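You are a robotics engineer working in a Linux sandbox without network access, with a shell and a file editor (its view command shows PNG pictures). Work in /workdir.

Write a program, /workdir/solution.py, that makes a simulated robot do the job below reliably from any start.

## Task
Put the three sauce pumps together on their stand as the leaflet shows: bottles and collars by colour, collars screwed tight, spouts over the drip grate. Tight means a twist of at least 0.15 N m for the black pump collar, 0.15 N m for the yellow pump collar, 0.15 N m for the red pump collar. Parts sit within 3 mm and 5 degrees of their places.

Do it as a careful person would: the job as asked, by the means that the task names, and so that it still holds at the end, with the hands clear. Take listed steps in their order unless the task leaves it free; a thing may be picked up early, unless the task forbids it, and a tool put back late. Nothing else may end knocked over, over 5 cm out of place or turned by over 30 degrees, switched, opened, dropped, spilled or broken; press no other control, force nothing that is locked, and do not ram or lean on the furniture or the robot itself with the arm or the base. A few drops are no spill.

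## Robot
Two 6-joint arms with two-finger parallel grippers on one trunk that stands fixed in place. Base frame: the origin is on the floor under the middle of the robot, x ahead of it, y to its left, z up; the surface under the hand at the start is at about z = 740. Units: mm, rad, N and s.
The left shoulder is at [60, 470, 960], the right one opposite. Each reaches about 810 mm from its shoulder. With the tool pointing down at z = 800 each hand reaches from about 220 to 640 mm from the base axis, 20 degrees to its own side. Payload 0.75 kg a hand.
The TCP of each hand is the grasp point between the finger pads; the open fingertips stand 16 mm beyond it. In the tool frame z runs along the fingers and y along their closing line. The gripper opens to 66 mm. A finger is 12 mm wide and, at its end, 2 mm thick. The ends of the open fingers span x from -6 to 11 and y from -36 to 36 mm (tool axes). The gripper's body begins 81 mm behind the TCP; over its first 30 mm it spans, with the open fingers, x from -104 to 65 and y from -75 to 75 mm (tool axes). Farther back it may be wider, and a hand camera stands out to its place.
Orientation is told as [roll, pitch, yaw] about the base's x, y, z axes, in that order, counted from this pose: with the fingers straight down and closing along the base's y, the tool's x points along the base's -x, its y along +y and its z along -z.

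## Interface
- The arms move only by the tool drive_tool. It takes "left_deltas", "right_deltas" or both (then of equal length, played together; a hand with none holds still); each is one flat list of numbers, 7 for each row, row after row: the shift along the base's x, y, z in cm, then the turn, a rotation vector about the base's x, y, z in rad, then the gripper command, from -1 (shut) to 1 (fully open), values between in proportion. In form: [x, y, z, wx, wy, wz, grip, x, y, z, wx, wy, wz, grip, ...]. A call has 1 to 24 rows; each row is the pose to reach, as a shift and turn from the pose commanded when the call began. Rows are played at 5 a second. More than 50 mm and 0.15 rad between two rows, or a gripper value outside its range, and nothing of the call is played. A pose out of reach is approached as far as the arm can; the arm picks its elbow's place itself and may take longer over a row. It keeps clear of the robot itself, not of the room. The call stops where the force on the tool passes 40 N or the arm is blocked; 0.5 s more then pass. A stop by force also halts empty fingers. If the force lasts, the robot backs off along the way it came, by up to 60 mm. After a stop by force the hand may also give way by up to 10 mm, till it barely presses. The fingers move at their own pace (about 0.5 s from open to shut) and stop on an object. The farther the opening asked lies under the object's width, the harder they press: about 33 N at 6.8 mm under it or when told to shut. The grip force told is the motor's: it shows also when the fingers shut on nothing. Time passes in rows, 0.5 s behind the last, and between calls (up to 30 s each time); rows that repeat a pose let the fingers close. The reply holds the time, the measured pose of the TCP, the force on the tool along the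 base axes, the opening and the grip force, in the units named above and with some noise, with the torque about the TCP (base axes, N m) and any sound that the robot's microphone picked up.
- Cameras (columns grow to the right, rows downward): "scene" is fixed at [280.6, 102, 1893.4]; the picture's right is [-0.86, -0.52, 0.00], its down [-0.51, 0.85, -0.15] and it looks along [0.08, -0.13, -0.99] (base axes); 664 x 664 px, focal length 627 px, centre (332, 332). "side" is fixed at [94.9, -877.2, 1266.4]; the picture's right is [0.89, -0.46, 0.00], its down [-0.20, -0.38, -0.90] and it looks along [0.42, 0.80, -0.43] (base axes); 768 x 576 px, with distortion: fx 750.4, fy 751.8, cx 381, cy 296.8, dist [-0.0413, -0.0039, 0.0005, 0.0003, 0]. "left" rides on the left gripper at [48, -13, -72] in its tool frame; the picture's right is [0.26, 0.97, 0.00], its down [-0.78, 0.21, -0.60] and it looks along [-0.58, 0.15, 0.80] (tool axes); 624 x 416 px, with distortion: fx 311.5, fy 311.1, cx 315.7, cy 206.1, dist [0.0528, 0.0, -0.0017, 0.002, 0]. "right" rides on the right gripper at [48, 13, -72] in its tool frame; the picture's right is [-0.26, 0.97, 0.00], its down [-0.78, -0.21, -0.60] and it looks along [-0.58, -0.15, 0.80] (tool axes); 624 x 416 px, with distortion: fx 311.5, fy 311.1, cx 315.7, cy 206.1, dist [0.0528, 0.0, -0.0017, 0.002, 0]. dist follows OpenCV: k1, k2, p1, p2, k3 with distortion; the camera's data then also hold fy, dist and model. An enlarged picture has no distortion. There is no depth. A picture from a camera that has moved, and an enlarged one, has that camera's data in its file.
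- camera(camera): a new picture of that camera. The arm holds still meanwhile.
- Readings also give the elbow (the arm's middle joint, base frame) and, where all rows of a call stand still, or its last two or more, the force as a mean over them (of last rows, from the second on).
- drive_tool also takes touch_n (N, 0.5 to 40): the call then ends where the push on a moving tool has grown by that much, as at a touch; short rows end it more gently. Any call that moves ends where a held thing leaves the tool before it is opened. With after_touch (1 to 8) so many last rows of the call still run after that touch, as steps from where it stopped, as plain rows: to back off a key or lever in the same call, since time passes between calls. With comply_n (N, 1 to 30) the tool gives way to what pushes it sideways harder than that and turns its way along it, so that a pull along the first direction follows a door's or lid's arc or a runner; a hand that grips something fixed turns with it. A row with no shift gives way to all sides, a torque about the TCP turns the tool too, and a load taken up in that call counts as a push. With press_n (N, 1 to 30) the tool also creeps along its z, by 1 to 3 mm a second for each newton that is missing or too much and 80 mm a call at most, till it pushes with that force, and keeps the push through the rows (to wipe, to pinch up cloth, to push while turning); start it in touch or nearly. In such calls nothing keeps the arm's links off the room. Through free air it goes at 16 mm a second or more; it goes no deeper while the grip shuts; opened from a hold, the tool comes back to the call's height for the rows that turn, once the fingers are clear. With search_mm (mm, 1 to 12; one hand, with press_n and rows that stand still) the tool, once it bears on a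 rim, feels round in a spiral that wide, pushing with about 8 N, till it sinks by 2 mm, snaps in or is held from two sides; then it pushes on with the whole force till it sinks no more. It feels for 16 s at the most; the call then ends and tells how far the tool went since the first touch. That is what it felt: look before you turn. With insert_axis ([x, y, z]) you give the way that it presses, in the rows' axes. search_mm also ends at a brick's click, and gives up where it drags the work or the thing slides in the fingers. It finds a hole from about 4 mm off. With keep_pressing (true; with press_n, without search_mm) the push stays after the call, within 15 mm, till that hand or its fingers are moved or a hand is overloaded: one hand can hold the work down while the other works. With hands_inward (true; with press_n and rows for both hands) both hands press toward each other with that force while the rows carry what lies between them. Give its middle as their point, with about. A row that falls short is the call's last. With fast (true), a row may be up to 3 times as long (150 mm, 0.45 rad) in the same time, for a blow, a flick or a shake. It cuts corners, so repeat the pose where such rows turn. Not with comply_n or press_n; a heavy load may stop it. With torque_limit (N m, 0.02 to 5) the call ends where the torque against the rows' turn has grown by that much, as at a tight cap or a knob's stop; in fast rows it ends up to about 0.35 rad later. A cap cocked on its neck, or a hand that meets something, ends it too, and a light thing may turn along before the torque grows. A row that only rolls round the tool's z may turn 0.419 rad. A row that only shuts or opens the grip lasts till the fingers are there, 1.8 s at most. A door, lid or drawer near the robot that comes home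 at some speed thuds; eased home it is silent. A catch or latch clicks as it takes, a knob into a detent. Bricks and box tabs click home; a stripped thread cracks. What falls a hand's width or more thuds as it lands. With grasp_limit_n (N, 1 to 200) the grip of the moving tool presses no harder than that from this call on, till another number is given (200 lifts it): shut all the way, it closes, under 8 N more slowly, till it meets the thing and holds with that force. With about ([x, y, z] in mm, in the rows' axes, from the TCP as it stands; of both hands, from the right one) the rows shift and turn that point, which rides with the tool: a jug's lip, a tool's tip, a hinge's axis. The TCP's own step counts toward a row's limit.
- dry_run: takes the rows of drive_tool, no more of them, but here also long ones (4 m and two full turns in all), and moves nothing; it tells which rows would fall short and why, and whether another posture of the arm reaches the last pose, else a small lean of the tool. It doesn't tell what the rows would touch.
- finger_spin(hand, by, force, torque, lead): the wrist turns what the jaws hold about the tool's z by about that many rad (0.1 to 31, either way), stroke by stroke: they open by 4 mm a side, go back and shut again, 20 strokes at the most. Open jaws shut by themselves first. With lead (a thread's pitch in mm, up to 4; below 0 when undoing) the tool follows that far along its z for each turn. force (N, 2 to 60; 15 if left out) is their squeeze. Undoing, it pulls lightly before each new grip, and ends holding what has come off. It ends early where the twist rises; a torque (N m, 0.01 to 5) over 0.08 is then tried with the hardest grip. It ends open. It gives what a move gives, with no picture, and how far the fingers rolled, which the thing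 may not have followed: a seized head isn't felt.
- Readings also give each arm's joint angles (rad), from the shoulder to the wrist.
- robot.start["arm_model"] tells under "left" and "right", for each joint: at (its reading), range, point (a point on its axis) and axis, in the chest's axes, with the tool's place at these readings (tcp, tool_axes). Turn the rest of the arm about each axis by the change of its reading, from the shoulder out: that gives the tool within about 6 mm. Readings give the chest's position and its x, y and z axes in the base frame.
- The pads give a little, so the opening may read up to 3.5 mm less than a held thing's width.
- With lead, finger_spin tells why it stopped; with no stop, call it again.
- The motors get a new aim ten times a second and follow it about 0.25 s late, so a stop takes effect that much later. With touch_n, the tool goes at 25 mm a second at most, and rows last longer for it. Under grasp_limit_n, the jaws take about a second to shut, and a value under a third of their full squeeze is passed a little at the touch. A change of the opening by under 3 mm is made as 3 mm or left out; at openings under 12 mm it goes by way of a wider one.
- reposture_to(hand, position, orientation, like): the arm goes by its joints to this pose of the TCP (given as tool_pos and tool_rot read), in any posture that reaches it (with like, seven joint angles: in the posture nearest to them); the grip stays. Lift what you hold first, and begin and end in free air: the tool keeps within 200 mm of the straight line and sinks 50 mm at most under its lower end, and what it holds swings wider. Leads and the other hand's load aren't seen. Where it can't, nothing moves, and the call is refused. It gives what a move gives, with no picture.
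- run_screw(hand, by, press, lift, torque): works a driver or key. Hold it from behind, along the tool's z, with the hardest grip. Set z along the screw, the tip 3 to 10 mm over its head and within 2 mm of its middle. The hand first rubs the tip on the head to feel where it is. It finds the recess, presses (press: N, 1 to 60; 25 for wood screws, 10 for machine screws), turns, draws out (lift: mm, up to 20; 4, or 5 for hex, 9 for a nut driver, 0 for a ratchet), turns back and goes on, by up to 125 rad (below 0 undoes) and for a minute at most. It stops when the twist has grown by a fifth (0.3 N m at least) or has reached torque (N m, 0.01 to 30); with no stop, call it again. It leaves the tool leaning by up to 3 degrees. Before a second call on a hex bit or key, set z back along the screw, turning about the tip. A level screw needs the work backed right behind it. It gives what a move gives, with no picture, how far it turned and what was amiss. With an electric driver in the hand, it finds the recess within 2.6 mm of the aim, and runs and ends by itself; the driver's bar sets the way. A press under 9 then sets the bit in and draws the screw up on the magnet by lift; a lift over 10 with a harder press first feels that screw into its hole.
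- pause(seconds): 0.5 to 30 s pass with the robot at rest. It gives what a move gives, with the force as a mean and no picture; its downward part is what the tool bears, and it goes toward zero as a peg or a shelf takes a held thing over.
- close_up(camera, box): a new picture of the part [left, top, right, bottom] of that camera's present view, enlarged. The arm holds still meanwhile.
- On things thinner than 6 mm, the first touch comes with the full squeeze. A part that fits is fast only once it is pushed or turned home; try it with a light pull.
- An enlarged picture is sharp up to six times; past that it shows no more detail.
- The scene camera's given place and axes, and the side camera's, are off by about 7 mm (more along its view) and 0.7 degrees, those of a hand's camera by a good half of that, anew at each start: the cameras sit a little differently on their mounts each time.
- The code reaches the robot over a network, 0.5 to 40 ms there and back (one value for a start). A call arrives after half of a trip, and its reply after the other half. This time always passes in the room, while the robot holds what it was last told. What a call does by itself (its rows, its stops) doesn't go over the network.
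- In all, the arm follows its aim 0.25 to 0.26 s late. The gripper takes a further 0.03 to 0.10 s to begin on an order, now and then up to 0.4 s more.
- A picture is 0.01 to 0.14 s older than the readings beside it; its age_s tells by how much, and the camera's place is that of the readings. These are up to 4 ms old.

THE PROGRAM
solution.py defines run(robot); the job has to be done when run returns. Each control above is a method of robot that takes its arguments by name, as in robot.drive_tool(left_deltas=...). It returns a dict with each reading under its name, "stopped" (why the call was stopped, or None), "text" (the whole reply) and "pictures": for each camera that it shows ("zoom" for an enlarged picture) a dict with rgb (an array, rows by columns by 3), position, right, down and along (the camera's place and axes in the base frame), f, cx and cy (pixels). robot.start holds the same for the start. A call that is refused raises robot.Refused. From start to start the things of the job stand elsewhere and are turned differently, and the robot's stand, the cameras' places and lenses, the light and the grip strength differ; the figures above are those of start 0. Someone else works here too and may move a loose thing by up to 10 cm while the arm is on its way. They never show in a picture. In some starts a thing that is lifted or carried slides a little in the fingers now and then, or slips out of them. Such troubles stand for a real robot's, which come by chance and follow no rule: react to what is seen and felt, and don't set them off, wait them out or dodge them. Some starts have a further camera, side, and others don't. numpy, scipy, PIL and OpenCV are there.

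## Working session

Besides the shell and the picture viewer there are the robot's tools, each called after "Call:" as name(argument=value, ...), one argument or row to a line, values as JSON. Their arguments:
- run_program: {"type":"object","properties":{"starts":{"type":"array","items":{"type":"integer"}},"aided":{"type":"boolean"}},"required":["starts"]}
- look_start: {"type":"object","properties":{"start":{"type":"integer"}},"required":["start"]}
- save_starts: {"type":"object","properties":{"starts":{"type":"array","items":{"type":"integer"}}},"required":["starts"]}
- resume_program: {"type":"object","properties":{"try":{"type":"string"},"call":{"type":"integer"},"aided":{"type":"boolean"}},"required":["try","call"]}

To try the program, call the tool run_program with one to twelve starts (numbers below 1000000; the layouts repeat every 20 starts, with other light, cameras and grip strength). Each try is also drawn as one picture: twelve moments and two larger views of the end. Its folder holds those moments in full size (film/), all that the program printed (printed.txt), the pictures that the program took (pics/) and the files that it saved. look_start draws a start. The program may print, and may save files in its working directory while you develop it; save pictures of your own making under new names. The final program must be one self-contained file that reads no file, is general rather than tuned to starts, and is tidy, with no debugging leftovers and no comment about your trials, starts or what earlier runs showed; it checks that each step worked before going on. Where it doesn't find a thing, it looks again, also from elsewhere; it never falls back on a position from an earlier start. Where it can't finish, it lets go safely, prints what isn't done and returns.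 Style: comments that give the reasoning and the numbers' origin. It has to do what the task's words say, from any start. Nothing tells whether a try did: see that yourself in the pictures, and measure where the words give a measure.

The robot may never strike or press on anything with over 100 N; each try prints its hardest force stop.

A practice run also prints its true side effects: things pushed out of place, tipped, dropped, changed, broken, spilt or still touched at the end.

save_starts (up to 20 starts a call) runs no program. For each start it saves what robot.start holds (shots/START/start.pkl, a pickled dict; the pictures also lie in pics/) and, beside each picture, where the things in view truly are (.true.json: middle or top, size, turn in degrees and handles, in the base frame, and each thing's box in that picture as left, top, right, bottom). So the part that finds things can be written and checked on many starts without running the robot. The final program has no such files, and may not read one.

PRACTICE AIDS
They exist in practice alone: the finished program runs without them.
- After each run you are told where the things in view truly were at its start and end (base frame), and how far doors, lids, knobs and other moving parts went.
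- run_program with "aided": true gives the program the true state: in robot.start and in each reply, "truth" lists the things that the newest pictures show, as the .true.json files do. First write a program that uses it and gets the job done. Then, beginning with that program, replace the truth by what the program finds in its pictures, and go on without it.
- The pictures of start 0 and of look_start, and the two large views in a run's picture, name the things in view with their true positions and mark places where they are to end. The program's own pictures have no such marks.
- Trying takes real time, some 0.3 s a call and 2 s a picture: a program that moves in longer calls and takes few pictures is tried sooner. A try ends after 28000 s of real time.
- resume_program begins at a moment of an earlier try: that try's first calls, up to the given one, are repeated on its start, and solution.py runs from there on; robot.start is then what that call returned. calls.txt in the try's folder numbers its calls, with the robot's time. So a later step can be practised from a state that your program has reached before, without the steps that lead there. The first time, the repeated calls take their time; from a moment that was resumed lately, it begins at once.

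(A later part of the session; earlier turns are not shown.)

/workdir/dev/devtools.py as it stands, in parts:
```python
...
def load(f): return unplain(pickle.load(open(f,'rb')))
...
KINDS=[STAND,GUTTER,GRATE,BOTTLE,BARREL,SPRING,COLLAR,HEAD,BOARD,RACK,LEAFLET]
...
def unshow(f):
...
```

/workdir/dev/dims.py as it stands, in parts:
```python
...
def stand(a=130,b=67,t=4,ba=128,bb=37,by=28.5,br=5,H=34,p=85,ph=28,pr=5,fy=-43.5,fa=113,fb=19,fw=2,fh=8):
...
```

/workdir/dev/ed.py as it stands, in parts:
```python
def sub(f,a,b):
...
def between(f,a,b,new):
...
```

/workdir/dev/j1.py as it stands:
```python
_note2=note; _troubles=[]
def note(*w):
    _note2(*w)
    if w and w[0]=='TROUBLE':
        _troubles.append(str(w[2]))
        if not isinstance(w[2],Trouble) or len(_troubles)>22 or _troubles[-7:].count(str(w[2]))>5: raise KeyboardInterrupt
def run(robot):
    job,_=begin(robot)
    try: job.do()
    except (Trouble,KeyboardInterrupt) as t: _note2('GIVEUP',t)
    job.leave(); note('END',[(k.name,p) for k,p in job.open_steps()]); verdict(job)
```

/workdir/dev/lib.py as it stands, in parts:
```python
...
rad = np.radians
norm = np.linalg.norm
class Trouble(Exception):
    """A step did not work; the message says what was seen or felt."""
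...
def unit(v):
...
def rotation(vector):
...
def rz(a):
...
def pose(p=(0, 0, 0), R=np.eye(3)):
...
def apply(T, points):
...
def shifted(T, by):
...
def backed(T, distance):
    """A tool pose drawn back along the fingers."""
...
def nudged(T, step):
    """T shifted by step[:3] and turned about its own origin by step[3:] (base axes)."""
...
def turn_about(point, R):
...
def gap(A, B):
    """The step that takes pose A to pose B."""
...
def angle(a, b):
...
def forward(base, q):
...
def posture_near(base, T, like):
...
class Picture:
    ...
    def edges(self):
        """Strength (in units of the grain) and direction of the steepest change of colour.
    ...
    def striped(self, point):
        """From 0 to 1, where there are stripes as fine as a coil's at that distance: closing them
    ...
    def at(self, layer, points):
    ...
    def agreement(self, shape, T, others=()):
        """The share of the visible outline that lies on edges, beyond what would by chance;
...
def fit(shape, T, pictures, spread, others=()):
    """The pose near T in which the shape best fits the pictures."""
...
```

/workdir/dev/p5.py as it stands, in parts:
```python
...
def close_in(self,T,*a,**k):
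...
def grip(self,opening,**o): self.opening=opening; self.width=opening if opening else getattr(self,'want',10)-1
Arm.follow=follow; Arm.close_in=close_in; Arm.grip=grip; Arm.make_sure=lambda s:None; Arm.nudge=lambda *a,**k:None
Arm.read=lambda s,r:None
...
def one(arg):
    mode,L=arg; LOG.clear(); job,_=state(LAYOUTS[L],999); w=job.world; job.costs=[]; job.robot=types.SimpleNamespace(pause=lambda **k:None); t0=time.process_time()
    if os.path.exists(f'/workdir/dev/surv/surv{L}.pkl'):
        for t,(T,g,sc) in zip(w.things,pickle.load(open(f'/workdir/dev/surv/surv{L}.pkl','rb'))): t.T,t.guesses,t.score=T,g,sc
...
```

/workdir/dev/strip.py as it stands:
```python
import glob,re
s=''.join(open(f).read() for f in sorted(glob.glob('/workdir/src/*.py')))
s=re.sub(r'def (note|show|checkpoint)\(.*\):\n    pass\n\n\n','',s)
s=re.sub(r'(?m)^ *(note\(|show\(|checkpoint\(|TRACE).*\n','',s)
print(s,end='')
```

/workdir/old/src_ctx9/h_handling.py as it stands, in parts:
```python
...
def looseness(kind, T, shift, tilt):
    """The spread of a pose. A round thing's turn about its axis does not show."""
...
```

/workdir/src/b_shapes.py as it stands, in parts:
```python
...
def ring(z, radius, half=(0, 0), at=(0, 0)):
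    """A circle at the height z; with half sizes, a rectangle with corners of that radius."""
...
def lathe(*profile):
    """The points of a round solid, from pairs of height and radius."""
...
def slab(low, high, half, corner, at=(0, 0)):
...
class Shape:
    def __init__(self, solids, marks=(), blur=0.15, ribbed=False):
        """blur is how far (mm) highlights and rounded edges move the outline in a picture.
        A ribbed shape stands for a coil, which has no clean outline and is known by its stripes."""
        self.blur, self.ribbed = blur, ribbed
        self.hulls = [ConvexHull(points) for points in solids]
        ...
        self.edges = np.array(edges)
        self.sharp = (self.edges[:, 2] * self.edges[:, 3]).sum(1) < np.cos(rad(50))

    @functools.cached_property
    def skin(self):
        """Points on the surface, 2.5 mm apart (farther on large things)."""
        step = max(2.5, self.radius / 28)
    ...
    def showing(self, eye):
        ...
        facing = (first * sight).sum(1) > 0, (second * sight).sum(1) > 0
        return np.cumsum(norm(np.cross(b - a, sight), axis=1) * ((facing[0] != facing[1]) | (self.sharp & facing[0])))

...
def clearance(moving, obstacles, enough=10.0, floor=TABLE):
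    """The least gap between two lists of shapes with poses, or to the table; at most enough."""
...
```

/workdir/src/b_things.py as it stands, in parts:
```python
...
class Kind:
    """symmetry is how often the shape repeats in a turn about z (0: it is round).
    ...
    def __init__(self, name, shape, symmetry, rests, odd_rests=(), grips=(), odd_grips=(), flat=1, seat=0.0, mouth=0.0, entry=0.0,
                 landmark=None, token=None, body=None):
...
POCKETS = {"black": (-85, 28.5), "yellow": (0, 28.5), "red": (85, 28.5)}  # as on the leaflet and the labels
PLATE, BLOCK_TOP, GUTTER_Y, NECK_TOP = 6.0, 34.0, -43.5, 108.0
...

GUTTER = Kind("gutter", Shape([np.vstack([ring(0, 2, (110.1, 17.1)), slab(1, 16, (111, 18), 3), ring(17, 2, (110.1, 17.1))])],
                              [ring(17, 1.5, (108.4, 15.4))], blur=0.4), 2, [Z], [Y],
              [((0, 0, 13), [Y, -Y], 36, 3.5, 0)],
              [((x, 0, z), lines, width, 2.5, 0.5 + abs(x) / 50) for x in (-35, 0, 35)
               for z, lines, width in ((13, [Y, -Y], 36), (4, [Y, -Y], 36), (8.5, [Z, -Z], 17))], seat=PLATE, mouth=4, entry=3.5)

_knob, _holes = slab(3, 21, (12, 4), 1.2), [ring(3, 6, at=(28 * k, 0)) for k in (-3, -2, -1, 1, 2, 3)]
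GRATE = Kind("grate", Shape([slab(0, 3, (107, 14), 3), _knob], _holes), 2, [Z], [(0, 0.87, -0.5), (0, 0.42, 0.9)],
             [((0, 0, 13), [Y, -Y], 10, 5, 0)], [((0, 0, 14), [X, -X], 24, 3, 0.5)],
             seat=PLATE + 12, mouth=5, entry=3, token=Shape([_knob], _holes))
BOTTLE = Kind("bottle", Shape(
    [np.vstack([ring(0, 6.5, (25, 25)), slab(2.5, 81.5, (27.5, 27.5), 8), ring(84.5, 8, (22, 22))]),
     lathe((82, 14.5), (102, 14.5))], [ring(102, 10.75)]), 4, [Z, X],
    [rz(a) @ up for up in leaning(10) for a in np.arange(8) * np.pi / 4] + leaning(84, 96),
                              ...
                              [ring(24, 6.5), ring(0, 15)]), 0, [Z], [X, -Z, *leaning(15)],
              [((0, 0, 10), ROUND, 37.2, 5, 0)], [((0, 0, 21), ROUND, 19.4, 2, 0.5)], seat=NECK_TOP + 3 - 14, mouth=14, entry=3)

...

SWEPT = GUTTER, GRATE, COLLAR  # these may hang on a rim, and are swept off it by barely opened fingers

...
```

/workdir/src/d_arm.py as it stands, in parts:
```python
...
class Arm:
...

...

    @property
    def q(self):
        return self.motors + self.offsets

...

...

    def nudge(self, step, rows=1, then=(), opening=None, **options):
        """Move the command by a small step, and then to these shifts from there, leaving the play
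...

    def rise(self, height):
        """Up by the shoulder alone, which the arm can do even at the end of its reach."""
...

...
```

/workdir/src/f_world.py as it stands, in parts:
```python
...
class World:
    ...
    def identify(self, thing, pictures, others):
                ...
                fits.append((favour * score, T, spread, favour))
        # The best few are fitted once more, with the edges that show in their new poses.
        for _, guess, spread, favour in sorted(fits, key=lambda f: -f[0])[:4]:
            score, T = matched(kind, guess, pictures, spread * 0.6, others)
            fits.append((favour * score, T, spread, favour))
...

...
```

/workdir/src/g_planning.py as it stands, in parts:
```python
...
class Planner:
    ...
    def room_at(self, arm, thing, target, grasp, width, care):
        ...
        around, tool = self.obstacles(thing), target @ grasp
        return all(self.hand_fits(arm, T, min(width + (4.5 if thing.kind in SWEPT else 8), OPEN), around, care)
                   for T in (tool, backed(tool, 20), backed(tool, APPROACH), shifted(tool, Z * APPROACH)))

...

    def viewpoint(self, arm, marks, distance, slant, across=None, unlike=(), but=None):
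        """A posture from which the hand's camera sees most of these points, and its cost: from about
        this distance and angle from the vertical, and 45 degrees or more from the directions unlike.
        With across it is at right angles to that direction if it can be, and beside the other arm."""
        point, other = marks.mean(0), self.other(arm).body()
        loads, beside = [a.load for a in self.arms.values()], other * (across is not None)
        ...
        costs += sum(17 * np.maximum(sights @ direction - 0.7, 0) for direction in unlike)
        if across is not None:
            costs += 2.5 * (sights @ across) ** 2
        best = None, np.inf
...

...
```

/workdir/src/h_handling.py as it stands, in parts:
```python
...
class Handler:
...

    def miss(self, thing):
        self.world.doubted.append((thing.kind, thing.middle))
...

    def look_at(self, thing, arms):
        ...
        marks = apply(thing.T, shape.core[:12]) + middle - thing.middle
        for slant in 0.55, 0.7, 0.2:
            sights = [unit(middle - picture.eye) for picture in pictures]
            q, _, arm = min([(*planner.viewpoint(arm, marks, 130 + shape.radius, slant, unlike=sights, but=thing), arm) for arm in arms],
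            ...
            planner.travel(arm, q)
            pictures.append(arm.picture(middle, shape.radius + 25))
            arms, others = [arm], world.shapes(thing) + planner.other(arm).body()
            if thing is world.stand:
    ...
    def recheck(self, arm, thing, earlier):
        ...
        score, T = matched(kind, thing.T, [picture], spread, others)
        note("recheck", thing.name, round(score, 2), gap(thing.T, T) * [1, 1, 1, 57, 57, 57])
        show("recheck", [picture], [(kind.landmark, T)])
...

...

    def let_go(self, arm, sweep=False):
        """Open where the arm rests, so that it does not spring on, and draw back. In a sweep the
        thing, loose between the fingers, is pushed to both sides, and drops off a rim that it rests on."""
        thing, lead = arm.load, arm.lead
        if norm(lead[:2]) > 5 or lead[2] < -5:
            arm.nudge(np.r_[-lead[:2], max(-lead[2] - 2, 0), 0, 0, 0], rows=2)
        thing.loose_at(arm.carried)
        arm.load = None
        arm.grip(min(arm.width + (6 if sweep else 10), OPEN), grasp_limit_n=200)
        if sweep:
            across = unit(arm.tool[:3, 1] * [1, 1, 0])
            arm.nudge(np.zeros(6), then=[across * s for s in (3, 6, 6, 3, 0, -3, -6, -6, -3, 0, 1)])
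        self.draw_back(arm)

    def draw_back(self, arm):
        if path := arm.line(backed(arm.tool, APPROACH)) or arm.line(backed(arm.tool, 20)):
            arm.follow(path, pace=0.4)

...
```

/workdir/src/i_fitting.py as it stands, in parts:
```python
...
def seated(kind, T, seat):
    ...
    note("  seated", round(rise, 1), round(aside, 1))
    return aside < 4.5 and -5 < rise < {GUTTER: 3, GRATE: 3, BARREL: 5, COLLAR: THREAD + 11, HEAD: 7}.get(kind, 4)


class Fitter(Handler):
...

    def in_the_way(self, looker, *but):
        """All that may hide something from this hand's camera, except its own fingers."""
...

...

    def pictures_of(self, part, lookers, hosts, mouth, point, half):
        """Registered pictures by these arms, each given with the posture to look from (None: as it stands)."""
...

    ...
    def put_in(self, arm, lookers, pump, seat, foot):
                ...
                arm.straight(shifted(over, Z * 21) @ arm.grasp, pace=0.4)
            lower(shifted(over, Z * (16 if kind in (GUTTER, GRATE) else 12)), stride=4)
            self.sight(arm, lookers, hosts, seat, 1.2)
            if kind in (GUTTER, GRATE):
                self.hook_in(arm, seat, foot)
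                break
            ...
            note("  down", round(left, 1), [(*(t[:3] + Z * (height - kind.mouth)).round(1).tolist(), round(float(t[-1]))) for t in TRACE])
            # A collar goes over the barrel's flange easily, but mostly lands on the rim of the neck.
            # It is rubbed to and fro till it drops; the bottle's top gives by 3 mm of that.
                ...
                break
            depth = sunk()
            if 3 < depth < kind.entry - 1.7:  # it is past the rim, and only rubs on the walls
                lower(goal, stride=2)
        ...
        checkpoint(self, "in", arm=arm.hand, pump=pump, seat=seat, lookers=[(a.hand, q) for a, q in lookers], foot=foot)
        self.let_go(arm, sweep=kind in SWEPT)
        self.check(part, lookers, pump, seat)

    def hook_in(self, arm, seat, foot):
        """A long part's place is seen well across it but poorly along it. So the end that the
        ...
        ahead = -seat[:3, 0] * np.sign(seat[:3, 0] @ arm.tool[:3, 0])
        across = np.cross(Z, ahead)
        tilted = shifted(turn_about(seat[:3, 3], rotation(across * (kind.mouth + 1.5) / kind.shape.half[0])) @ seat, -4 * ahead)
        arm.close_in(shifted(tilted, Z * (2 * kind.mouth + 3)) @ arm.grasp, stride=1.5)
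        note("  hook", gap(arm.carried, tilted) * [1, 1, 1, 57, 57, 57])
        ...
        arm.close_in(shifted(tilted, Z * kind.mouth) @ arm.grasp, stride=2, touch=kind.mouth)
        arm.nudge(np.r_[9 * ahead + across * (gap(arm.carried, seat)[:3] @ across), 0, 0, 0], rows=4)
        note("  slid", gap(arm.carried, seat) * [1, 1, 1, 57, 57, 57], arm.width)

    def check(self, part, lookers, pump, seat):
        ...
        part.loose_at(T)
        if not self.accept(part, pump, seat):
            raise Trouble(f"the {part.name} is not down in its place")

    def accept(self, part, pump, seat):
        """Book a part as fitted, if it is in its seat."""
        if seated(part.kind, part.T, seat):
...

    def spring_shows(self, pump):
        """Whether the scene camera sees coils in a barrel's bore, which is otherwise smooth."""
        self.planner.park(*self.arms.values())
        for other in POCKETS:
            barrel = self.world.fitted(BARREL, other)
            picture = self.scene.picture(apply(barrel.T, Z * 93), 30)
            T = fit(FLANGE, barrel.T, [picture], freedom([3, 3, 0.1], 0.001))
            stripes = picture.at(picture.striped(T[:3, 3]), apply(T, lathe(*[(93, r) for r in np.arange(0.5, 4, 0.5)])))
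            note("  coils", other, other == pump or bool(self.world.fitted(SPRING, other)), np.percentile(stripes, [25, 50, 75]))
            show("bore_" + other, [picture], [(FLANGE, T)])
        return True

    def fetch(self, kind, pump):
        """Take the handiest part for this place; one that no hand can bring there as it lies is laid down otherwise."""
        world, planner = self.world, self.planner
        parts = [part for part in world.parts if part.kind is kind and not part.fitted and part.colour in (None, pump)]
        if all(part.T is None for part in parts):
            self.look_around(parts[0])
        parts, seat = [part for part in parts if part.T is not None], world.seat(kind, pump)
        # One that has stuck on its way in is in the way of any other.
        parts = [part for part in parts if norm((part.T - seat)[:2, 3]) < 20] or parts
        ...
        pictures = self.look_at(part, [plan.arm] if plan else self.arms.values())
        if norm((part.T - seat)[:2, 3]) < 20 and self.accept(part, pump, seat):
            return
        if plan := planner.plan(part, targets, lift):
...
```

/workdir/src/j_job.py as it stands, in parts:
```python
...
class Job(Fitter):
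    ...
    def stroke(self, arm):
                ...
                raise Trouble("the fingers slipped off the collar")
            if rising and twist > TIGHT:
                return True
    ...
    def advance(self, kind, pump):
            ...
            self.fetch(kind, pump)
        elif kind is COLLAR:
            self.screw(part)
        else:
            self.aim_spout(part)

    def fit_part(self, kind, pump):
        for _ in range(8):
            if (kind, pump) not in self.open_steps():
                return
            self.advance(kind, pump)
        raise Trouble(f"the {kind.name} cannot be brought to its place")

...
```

```bash
cd /workdir && cat > /tmp/e1.py <<'E'
import sys; sys.path.insert(0,'/workdir/dev')
from ed import *
sub('b_shapes.py','''    def __init__(self, solids, marks=(), blur=0.15, ribbed=False):
        """blur is how far (mm) highlights and rounded edges move the outline in a picture.
        A ribbed shape stands for a coil, which has no clean outline and is known by its stripes."""
''','''    def __init__(self, solids, marks=(), blur=0.15, ribbed=False, sides=1.0):
        """blur is how far (mm) highlights and rounded edges move the outline in a picture.
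        A ribbed shape stands for a coil, which has no clean outline and is known by its stripes.
        sides is how much the edges along x count beside the others."""
''')
sub('b_shapes.py','''np.cos(rad(50))
''','''np.cos(rad(50))
        spans = self.edges[:, 1] - self.edges[:, 0]
        weights = np.where(np.abs(unit(spans)[:, 0]) > 0.98, sides, 1.0)
        self.weights = weights / np.average(weights, weights=norm(spans, axis=1))
''')
sub('b_shapes.py','''np.cumsum(norm(np.cross(b - a, sight), axis=1) * ((facing[0] != facing[1]) | (self.sharp & facing[0])))''',
'''np.cumsum(self.weights * norm(np.cross(b - a, sight), axis=1) * ((facing[0] != facing[1]) | (self.sharp & facing[0])))''')
between('b_things.py','GUTTER = Kind(','''              [((0, 0, 13), [Y, -Y], 36, 3.5, 0)],''','''# The gutter's long edges fit anywhere along its length; only its ends tell where it is.
_gutter = functools.partial(Shape, [np.vstack([ring(0, 2, (110.1, 17.1)), slab(1, 16, (111, 18), 3), ring(17, 2, (110.1, 17.1))])],
                            [ring(17, 1.5, (108.4, 15.4))], blur=0.4)
GUTTER = Kind("gutter", _gutter(), 2, [Z], [Y],
''')
sub('b_things.py','''(8.5, [Z, -Z], 17))], seat=PLATE, mouth=4, entry=3.5)''','''(8.5, [Z, -Z], 17))],
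              seat=PLATE, mouth=4, entry=3.5, landmark=_gutter(sides=0.3), token=_gutter(sides=0))''')
sub('b_things.py','mouth=14, entry=3)','mouth=14, entry=7)')
sub('b_things.py','''SWEPT = GUTTER, GRATE, COLLAR  # these may hang on a rim, and are swept off it by barely opened fingers''','''LONG = GUTTER, GRATE''')
sub('g_planning.py','thing.kind in SWEPT','thing.kind in LONG')

between('d_arm.py','    def nudge(','    def rise(','''    def nudge(self, step, rows=1):
        """Move the command by a small step, leaving the play as it is taken up."""
        command = self.motors + self.lag
        self.drive(self.reached(0, [nudged(forward(0, command), step * k / rows) for k in range(1, rows + 1)], command))

    def wiggle(self, shifts):
        """Go through these small shifts from where the tool is, a row for each."""
        self.way = np.zeros(6)
        self.drive(self.commands(self.reached(self.base, [shifted(self.tool, shift) for shift in shifts], self.q)))

    def reached(self, base, tools, like):
        path = posture_near(base, np.array(tools), like)
        if np.isnan(path).any():
            raise Trouble(f"the {self.hand} arm is at the end of its reach")
        return list(path)

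    def relax(self):
        """Put the command in the middle of the play. The arm stays where it is; but at the play's
        edge it would press on, and would sag by a centimetre as soon as it was shaken."""
        self.way = np.zeros(6)
        self.drive([self.motors + self.play(self.q).mean(0)])

''')
between('d_arm.py','''    @property
    def lead(self)''','''    @property
    def pressing''','')

between('h_handling.py','    def let_go(','    def draw_back(','''    def let_go(self, arm, sweep=False):
        """Open as wide as there is room, so that no finger drags the thing along, and draw back. In a sweep
        the thing, loose between the fingers, is first pushed to both sides, and drops off a rim that it rests on."""
        thing, width = arm.load, arm.width
        arm.relax()
        thing.loose_at(arm.carried)
        arm.load = None
        if sweep:
            arm.grip(min(width + 6, OPEN), grasp_limit_n=200)
            arm.wiggle(np.outer([3, 6, 6, 3, 0, -3, -6, -6, -3, 0, 0], unit(arm.tool[:3, 1] * [1, 1, 0])))
        for opening in np.minimum(width + np.array([20, 15, 10]), OPEN):
            if all(self.planner.hand_fits(arm, backed(arm.tool, back), opening, self.world.shapes(thing)) for back in (0, 20, APPROACH)):
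                break
        arm.grip(opening, grasp_limit_n=200)
        self.draw_back(arm)

''')
sub('h_handling.py','''        note("recheck", thing.name''','''        if kind in LONG:
            score = min(score, picture.agreement(kind.token, T, others))
        note("recheck", thing.name''')
# registered looks
s=open('/workdir/src/i_fitting.py').read()
i=s.index('    def in_the_way('); j=s.index('    def pictures_of(')
moved=s[i:j]; open('/workdir/src/i_fitting.py','w').write(s[:i]+s[j:])
sub('h_handling.py','    def miss(self, thing):',moved+'    def miss(self, thing):')
sub('h_handling.py','''        for slant in 0.55, 0.7, 0.2:
''','''        # What lies on a fitted bottle or on the stand is measured against that.
        hosts = [host for host in (*[world.fitted(BOTTLE, pump) for pump in POCKETS], world.stand)
                 if host and host is not thing and clearance([(shape, thing.T)], [(host.shape, host.T)], 5, 0) < 5][:1]
        for slant in 0.55, 0.7, 0.2:
''')
sub('h_handling.py','''            pictures.append(arm.picture(middle, shape.radius + 25))
''','''            registered = hosts and self.registered(arm, hosts, middle, middle, max(shape.radius + 25, 65))
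            pictures.append(registered or arm.picture(middle, shape.radius + 25))
''')
sub('f_world.py','''        # The best few are fitted once more''','''        twins = [part.middle for part in self.parts if part.fitted and part.kind is kind]
        fits = [(f[0] * all(norm(apply(f[1], shape.middle) - twin) > 12 for twin in twins), *f[1:]) for f in fits]
        # The best few are fitted once more''')
sub('f_world.py','''        for _, guess, spread, favour in sorted(fits, key=lambda f: -f[0])[:4]:
''','''        for _, guess, spread, favour in sorted((f for f in fits if f[0] > 0), key=lambda f: -f[0])[:4]:
''')

sub('i_fitting.py','{GUTTER: 3, GRATE: 3,','{GUTTER: 3.4, GRATE: 3.4,')
sub('i_fitting.py','(16 if kind in (GUTTER, GRATE) else 12)','(16 if kind in LONG else 12)')
sub('i_fitting.py','            if kind in (GUTTER, GRATE):','            if kind in LONG:')
between('i_fitting.py','            # A collar goes over the barrel','            depth = sunk()\n            if 3 <','''            if kind is COLLAR:
                # On the neck's rim it has 6.5 mm left to go, on the thread 1.5.
                for turn in 0, 0.5, -0.5, 0, 1, -1:
                    if left > 4.6:
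                        self.rub(arm, rz(turn) @ -world.stand.T[:3, 1])
                        left = lower(goal, stride=1.5, touch=10)
                        note("  rub", round(left, 1), arm.pressing)
                if left <= 4.6:
                    break
''')
sub('i_fitting.py','''        self.let_go(arm, sweep=kind in SWEPT)
        self.check(part, lookers, pump, seat)
''','''        self.let_go(arm, sweep=kind in LONG)
        self.check(part, lookers, pump, seat)

    def rub(self, arm, way):
        """A collar goes over the barrel's flange easily, but mostly lands on the rim of the neck. It is pushed
        one way, which centres it on the flange, and drops on the way back; the bottle's top gives by 4 mm each time.
        That leaves the barrel at the front of its play, where it lets the head's stem lean least toward the spout."""
        arm.relax()
        arm.wiggle(np.outer([0, 2.5, 5, 7.5, 7.5, 5, 2.5, 0, -2, -4, -6, -6, -3, 0, 0], way) - 3 * Z)
''')
sub('i_fitting.py','''        across = np.cross(Z, ahead)
        tilted = shifted(turn_about(seat[:3, 3], rotation(across * (kind.mouth + 1.5) / kind.shape.half[0])) @ seat, -4 * ahead)
''','''        tilted = shifted(turn_about(seat[:3, 3], rotation(np.cross(Z, ahead) * (kind.mouth + 1.5) / kind.shape.half[0])) @ seat, -4 * ahead)
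''')
sub('i_fitting.py','''        arm.nudge(np.r_[9 * ahead + across * (gap(arm.carried, seat)[:3] @ across), 0, 0, 0], rows=4)
''','''        arm.close_in(shifted(tilted, Z * kind.mouth + 9 * ahead) @ arm.grasp, way=ahead, stride=2, touch=3)
''')
sub('i_fitting.py','def hook_in(self, arm, seat, foot):','def hook_in(self, arm, seat):')
sub('i_fitting.py','self.hook_in(arm, seat, foot)','self.hook_in(arm, seat)')
sub('i_fitting.py','''        if not self.accept(part, pump, seat):
''','''        if not self.accept(part, pump, seat):
            if kind is GRATE and self.planner.mishaps % 3 == 2:  # then it may be the gutter that is not down
                gutter = self.world.fitted(GUTTER)
                gutter.loose_at(gutter.T)
''')
between('i_fitting.py','    def spring_shows(','    def fetch(','''    def spring_shows(self, pump):
        """Whether there are coils in a barrel's bore, which is otherwise smooth. They begin 11 mm down,
        so it takes a steep look."""
        hosts = self.hosts(SPRING, pump)
        mouth = apply(hosts[-1].T, Z * 93)
        marks = mouth + ring(3, 6)[::4]
        q, _, arm = min([(*self.planner.viewpoint(arm, marks, 130, 0, steep=True), arm) for arm in self.arms.values()], key=lambda view: view[1])
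        if q is None:
            raise Trouble(f"no hand can look into the barrel of the {pump} pump")
        self.planner.travel(arm, q)
        picture = self.registered(arm, hosts, mouth, mouth, 45) or arm.picture(mouth, 45)
        stripes = picture.at(picture.striped(mouth), mouth + lathe(*[(0, r) for r in np.arange(0.5, 4, 0.5)]))
        note("  coils", pump, round(angle(picture.eye - mouth, Z), 2), np.percentile(stripes, [25, 50, 75]))
        show("bore", [picture], [(FLANGE, hosts[-1].T)])
        return np.median(stripes) > 0.5

''')
sub('i_fitting.py','''        if all(part.T is None for part in parts):
''','''        seat, lost = world.seat(kind, pump), [part for part in parts if part.T is None]
        note("  empty", kind is SPRING and self.spring_shows(pump))
        if kind is SPRING and planner.mishaps and lost and self.spring_shows(pump):  # it has gone in unseen
            lost[0].loose_at(seat)
            return self.accept(lost[0], pump, seat)
        if lost == parts:
''')
sub('i_fitting.py','''        parts, seat = [part for part in parts if part.T is not None], world.seat(kind, pump)
''','''        parts = [part for part in parts if part.T is not None]
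''')
sub('i_fitting.py','''        if norm((part.T - seat)[:2, 3]) < 20 and self.accept(part, pump, seat):
''','''        # A long part with one end up looks nearly right, so it does not get a second verdict at once.
        if norm((part.T - seat)[:2, 3]) < 20 and (kind not in LONG or planner.mishaps > 3) and self.accept(part, pump, seat):
''')
sub('g_planning.py','across=None, unlike=(), but=None):','across=None, unlike=(), but=None, steep=False):')
sub('g_planning.py','''        With across it is at right angles to that direction if it can be, and beside the other arm."""''','''        With across it is at right angles to that direction if it can be, and beside the other arm.
        A steep one is within 25 degrees of the vertical."""''')
sub('g_planning.py','''        if across is not None:
            costs += 2.5''','''        costs[steep & (lean > rad(25))] = np.inf
        if across is not None:
            costs += 2.5''')
sub('j_job.py','''            self.advance(kind, pump)
''','''            self.advance(*self.open_steps()[0])
''')
sub('j_job.py','if rising and twist > TIGHT:','if twist > TIGHT:')
E
python3 /tmp/e1.py && grep -n "\.lead\|SWEPT\|then=" src/*.py; sed -i 's/^ALLSHAPES=.*/ALLSHAPES=[k.shape for k in KINDS]+FINGERS+[PALM,ARM_TUBE]+[k.landmark for k in KINDS]+[FLANGE]/' dev/devtools.py; sed -i 's/Arm.nudge=lambda \*a,\*\*k:None/Arm.nudge=Arm.relax=Arm.wiggle=lambda *a,**k:None/; s/^Job.registered=.*/Job.registered=lambda s,l,h,m,p,half:half==70 and -l.tool[2,2]>0.3\nJob.spring_shows=lambda s,p:False/' dev/p5.py; ./build.sh dev/j1.py
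cat > dev/g1.py <<'E'
from off import *
for run in sorted(glob.glob('/workdir/runs/052_*'))+sorted(glob.glob('/workdir/runs/048_*')):
    o=[]
    for f in sorted(glob.glob(run+'/show/*_recheck.pkl')+glob.glob(run+'/show/*_locate.pkl')):
        if int(os.path.basename(f)[:4])>260: break
        d=pickle.load(open(f,'rb'))
        if not d['shapes'] or d['shapes'][0][0] not in (1,2): continue
        K=KINDS[d['shapes'][0][0]]
        if K is GRATE and 'locate' in f: continue
        P,S,W=unshow(f); T=S[0][1]; T=fit(K.landmark,T,P,looseness(K,T,1.5,1.5))
        o.append(f"{K.name[:2]}{'R' if 'recheck' in f else ''} {max(p.agreement(K.landmark,T) for p in P):.2f}/{max(p.agreement(K.token,T) for p in P):.2f}/{max(p.agreement(K.token,T@pose([10,0,0])) for p in P):.2f}")
    print(run[-7:],' | '.join(o))
E
python3 dev/g1.py
```

```text
start82 guR 0.59/0.53/-0.14 | gu 0.61/0.69/0.14 | gu 0.58/0.67/0.21 | gu 0.62/0.59/0.20 | grR 0.79/0.75/0.18
start89 guR 0.68/0.69/-0.16 | gu 0.61/0.67/0.16 | gu 0.59/0.52/0.10 | gu 0.39/0.21/0.50 | guR 0.51/0.41/0.29 | gu 0.56/0.52/0.34 | gu 0.58/0.62/0.20 | gu 0.55/0.71/0.41 | grR 0.74/0.65/0.15
start90 guR 0.60/0.58/0.01 | gu 0.71/0.63/0.00 | gu 0.65/0.72/0.02 | gu 0.70/0.62/-0.02 | grR 0.81/0.76/0.13
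start93 guR 0.61/0.59/-0.02 | gu 0.65/0.74/0.00 | gu 0.65/0.73/0.14 | gu 0.67/0.63/0.04 | grR 0.78/0.71/0.21
start96 guR 0.65/0.71/-0.06 | gu 0.69/0.57/0.38 | gu 0.49/0.59/0.38 | gu 0.61/0.61/0.04 | guR 0.45/0.48/0.64 | grR 0.76/0.66/0.09
start98 guR 0.42/0.45/0.17 | gu 0.46/0.38/0.12 | gu 0.36/0.09/0.03 | gu 0.47/0.51/-0.00 | grR 0.75/0.67/0.14 | grR 0.69/0.61/0.23 | grR 0.67/0.60/0.23
start20 gu 0.61/0.69/-0.00 | gu 0.53/0.66/-0.04 | gu 0.54/0.64/0.06
start21 gu 0.54/0.71/0.07 | gu 0.56/0.70/0.03 | gu 0.58/0.68/0.31
start22 gu 0.64/0.66/-0.00 | gu 0.61/0.70/0.05 | gu 0.61/0.63/0.13
start23 
start24 gu 0.57/0.73/0.15 | gu 0.59/0.75/0.15 | gu 0.61/0.66/0.22
start26 gu 0.57/0.76/0.50 | gu 0.61/0.65/0.37 | gu 0.51/0.46/0.01
```

```bash
cd /workdir; ls; wc -l src/*.py; cat build.sh
```

```text
build.sh
dev
old
pics
runs
shots
solution.py
src
start0
   185 src/a_geometry.py
   168 src/b_shapes.py
   143 src/b_things.py
   403 src/c_vision.py
   278 src/d_arm.py
   175 src/e_calibration.py
   269 src/f_world.py
   286 src/g_planning.py
   342 src/h_handling.py
   260 src/i_fitting.py
   230 src/j_job.py
  2739 total
#!/bin/bash
# ./build.sh            -> final solution.py (dev lines stripped); ./build.sh exp.py -> dev solution with experiment
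cd /workdir
cat src/*.py dev/devtools.py > dev/lib.py
if [ -z "$1" ]; then python3 dev/strip.py > solution.py; else cat dev/lib.py "$@" > solution.py; fi
python3 -m py_compile solution.py && rm -rf __pycache__
```

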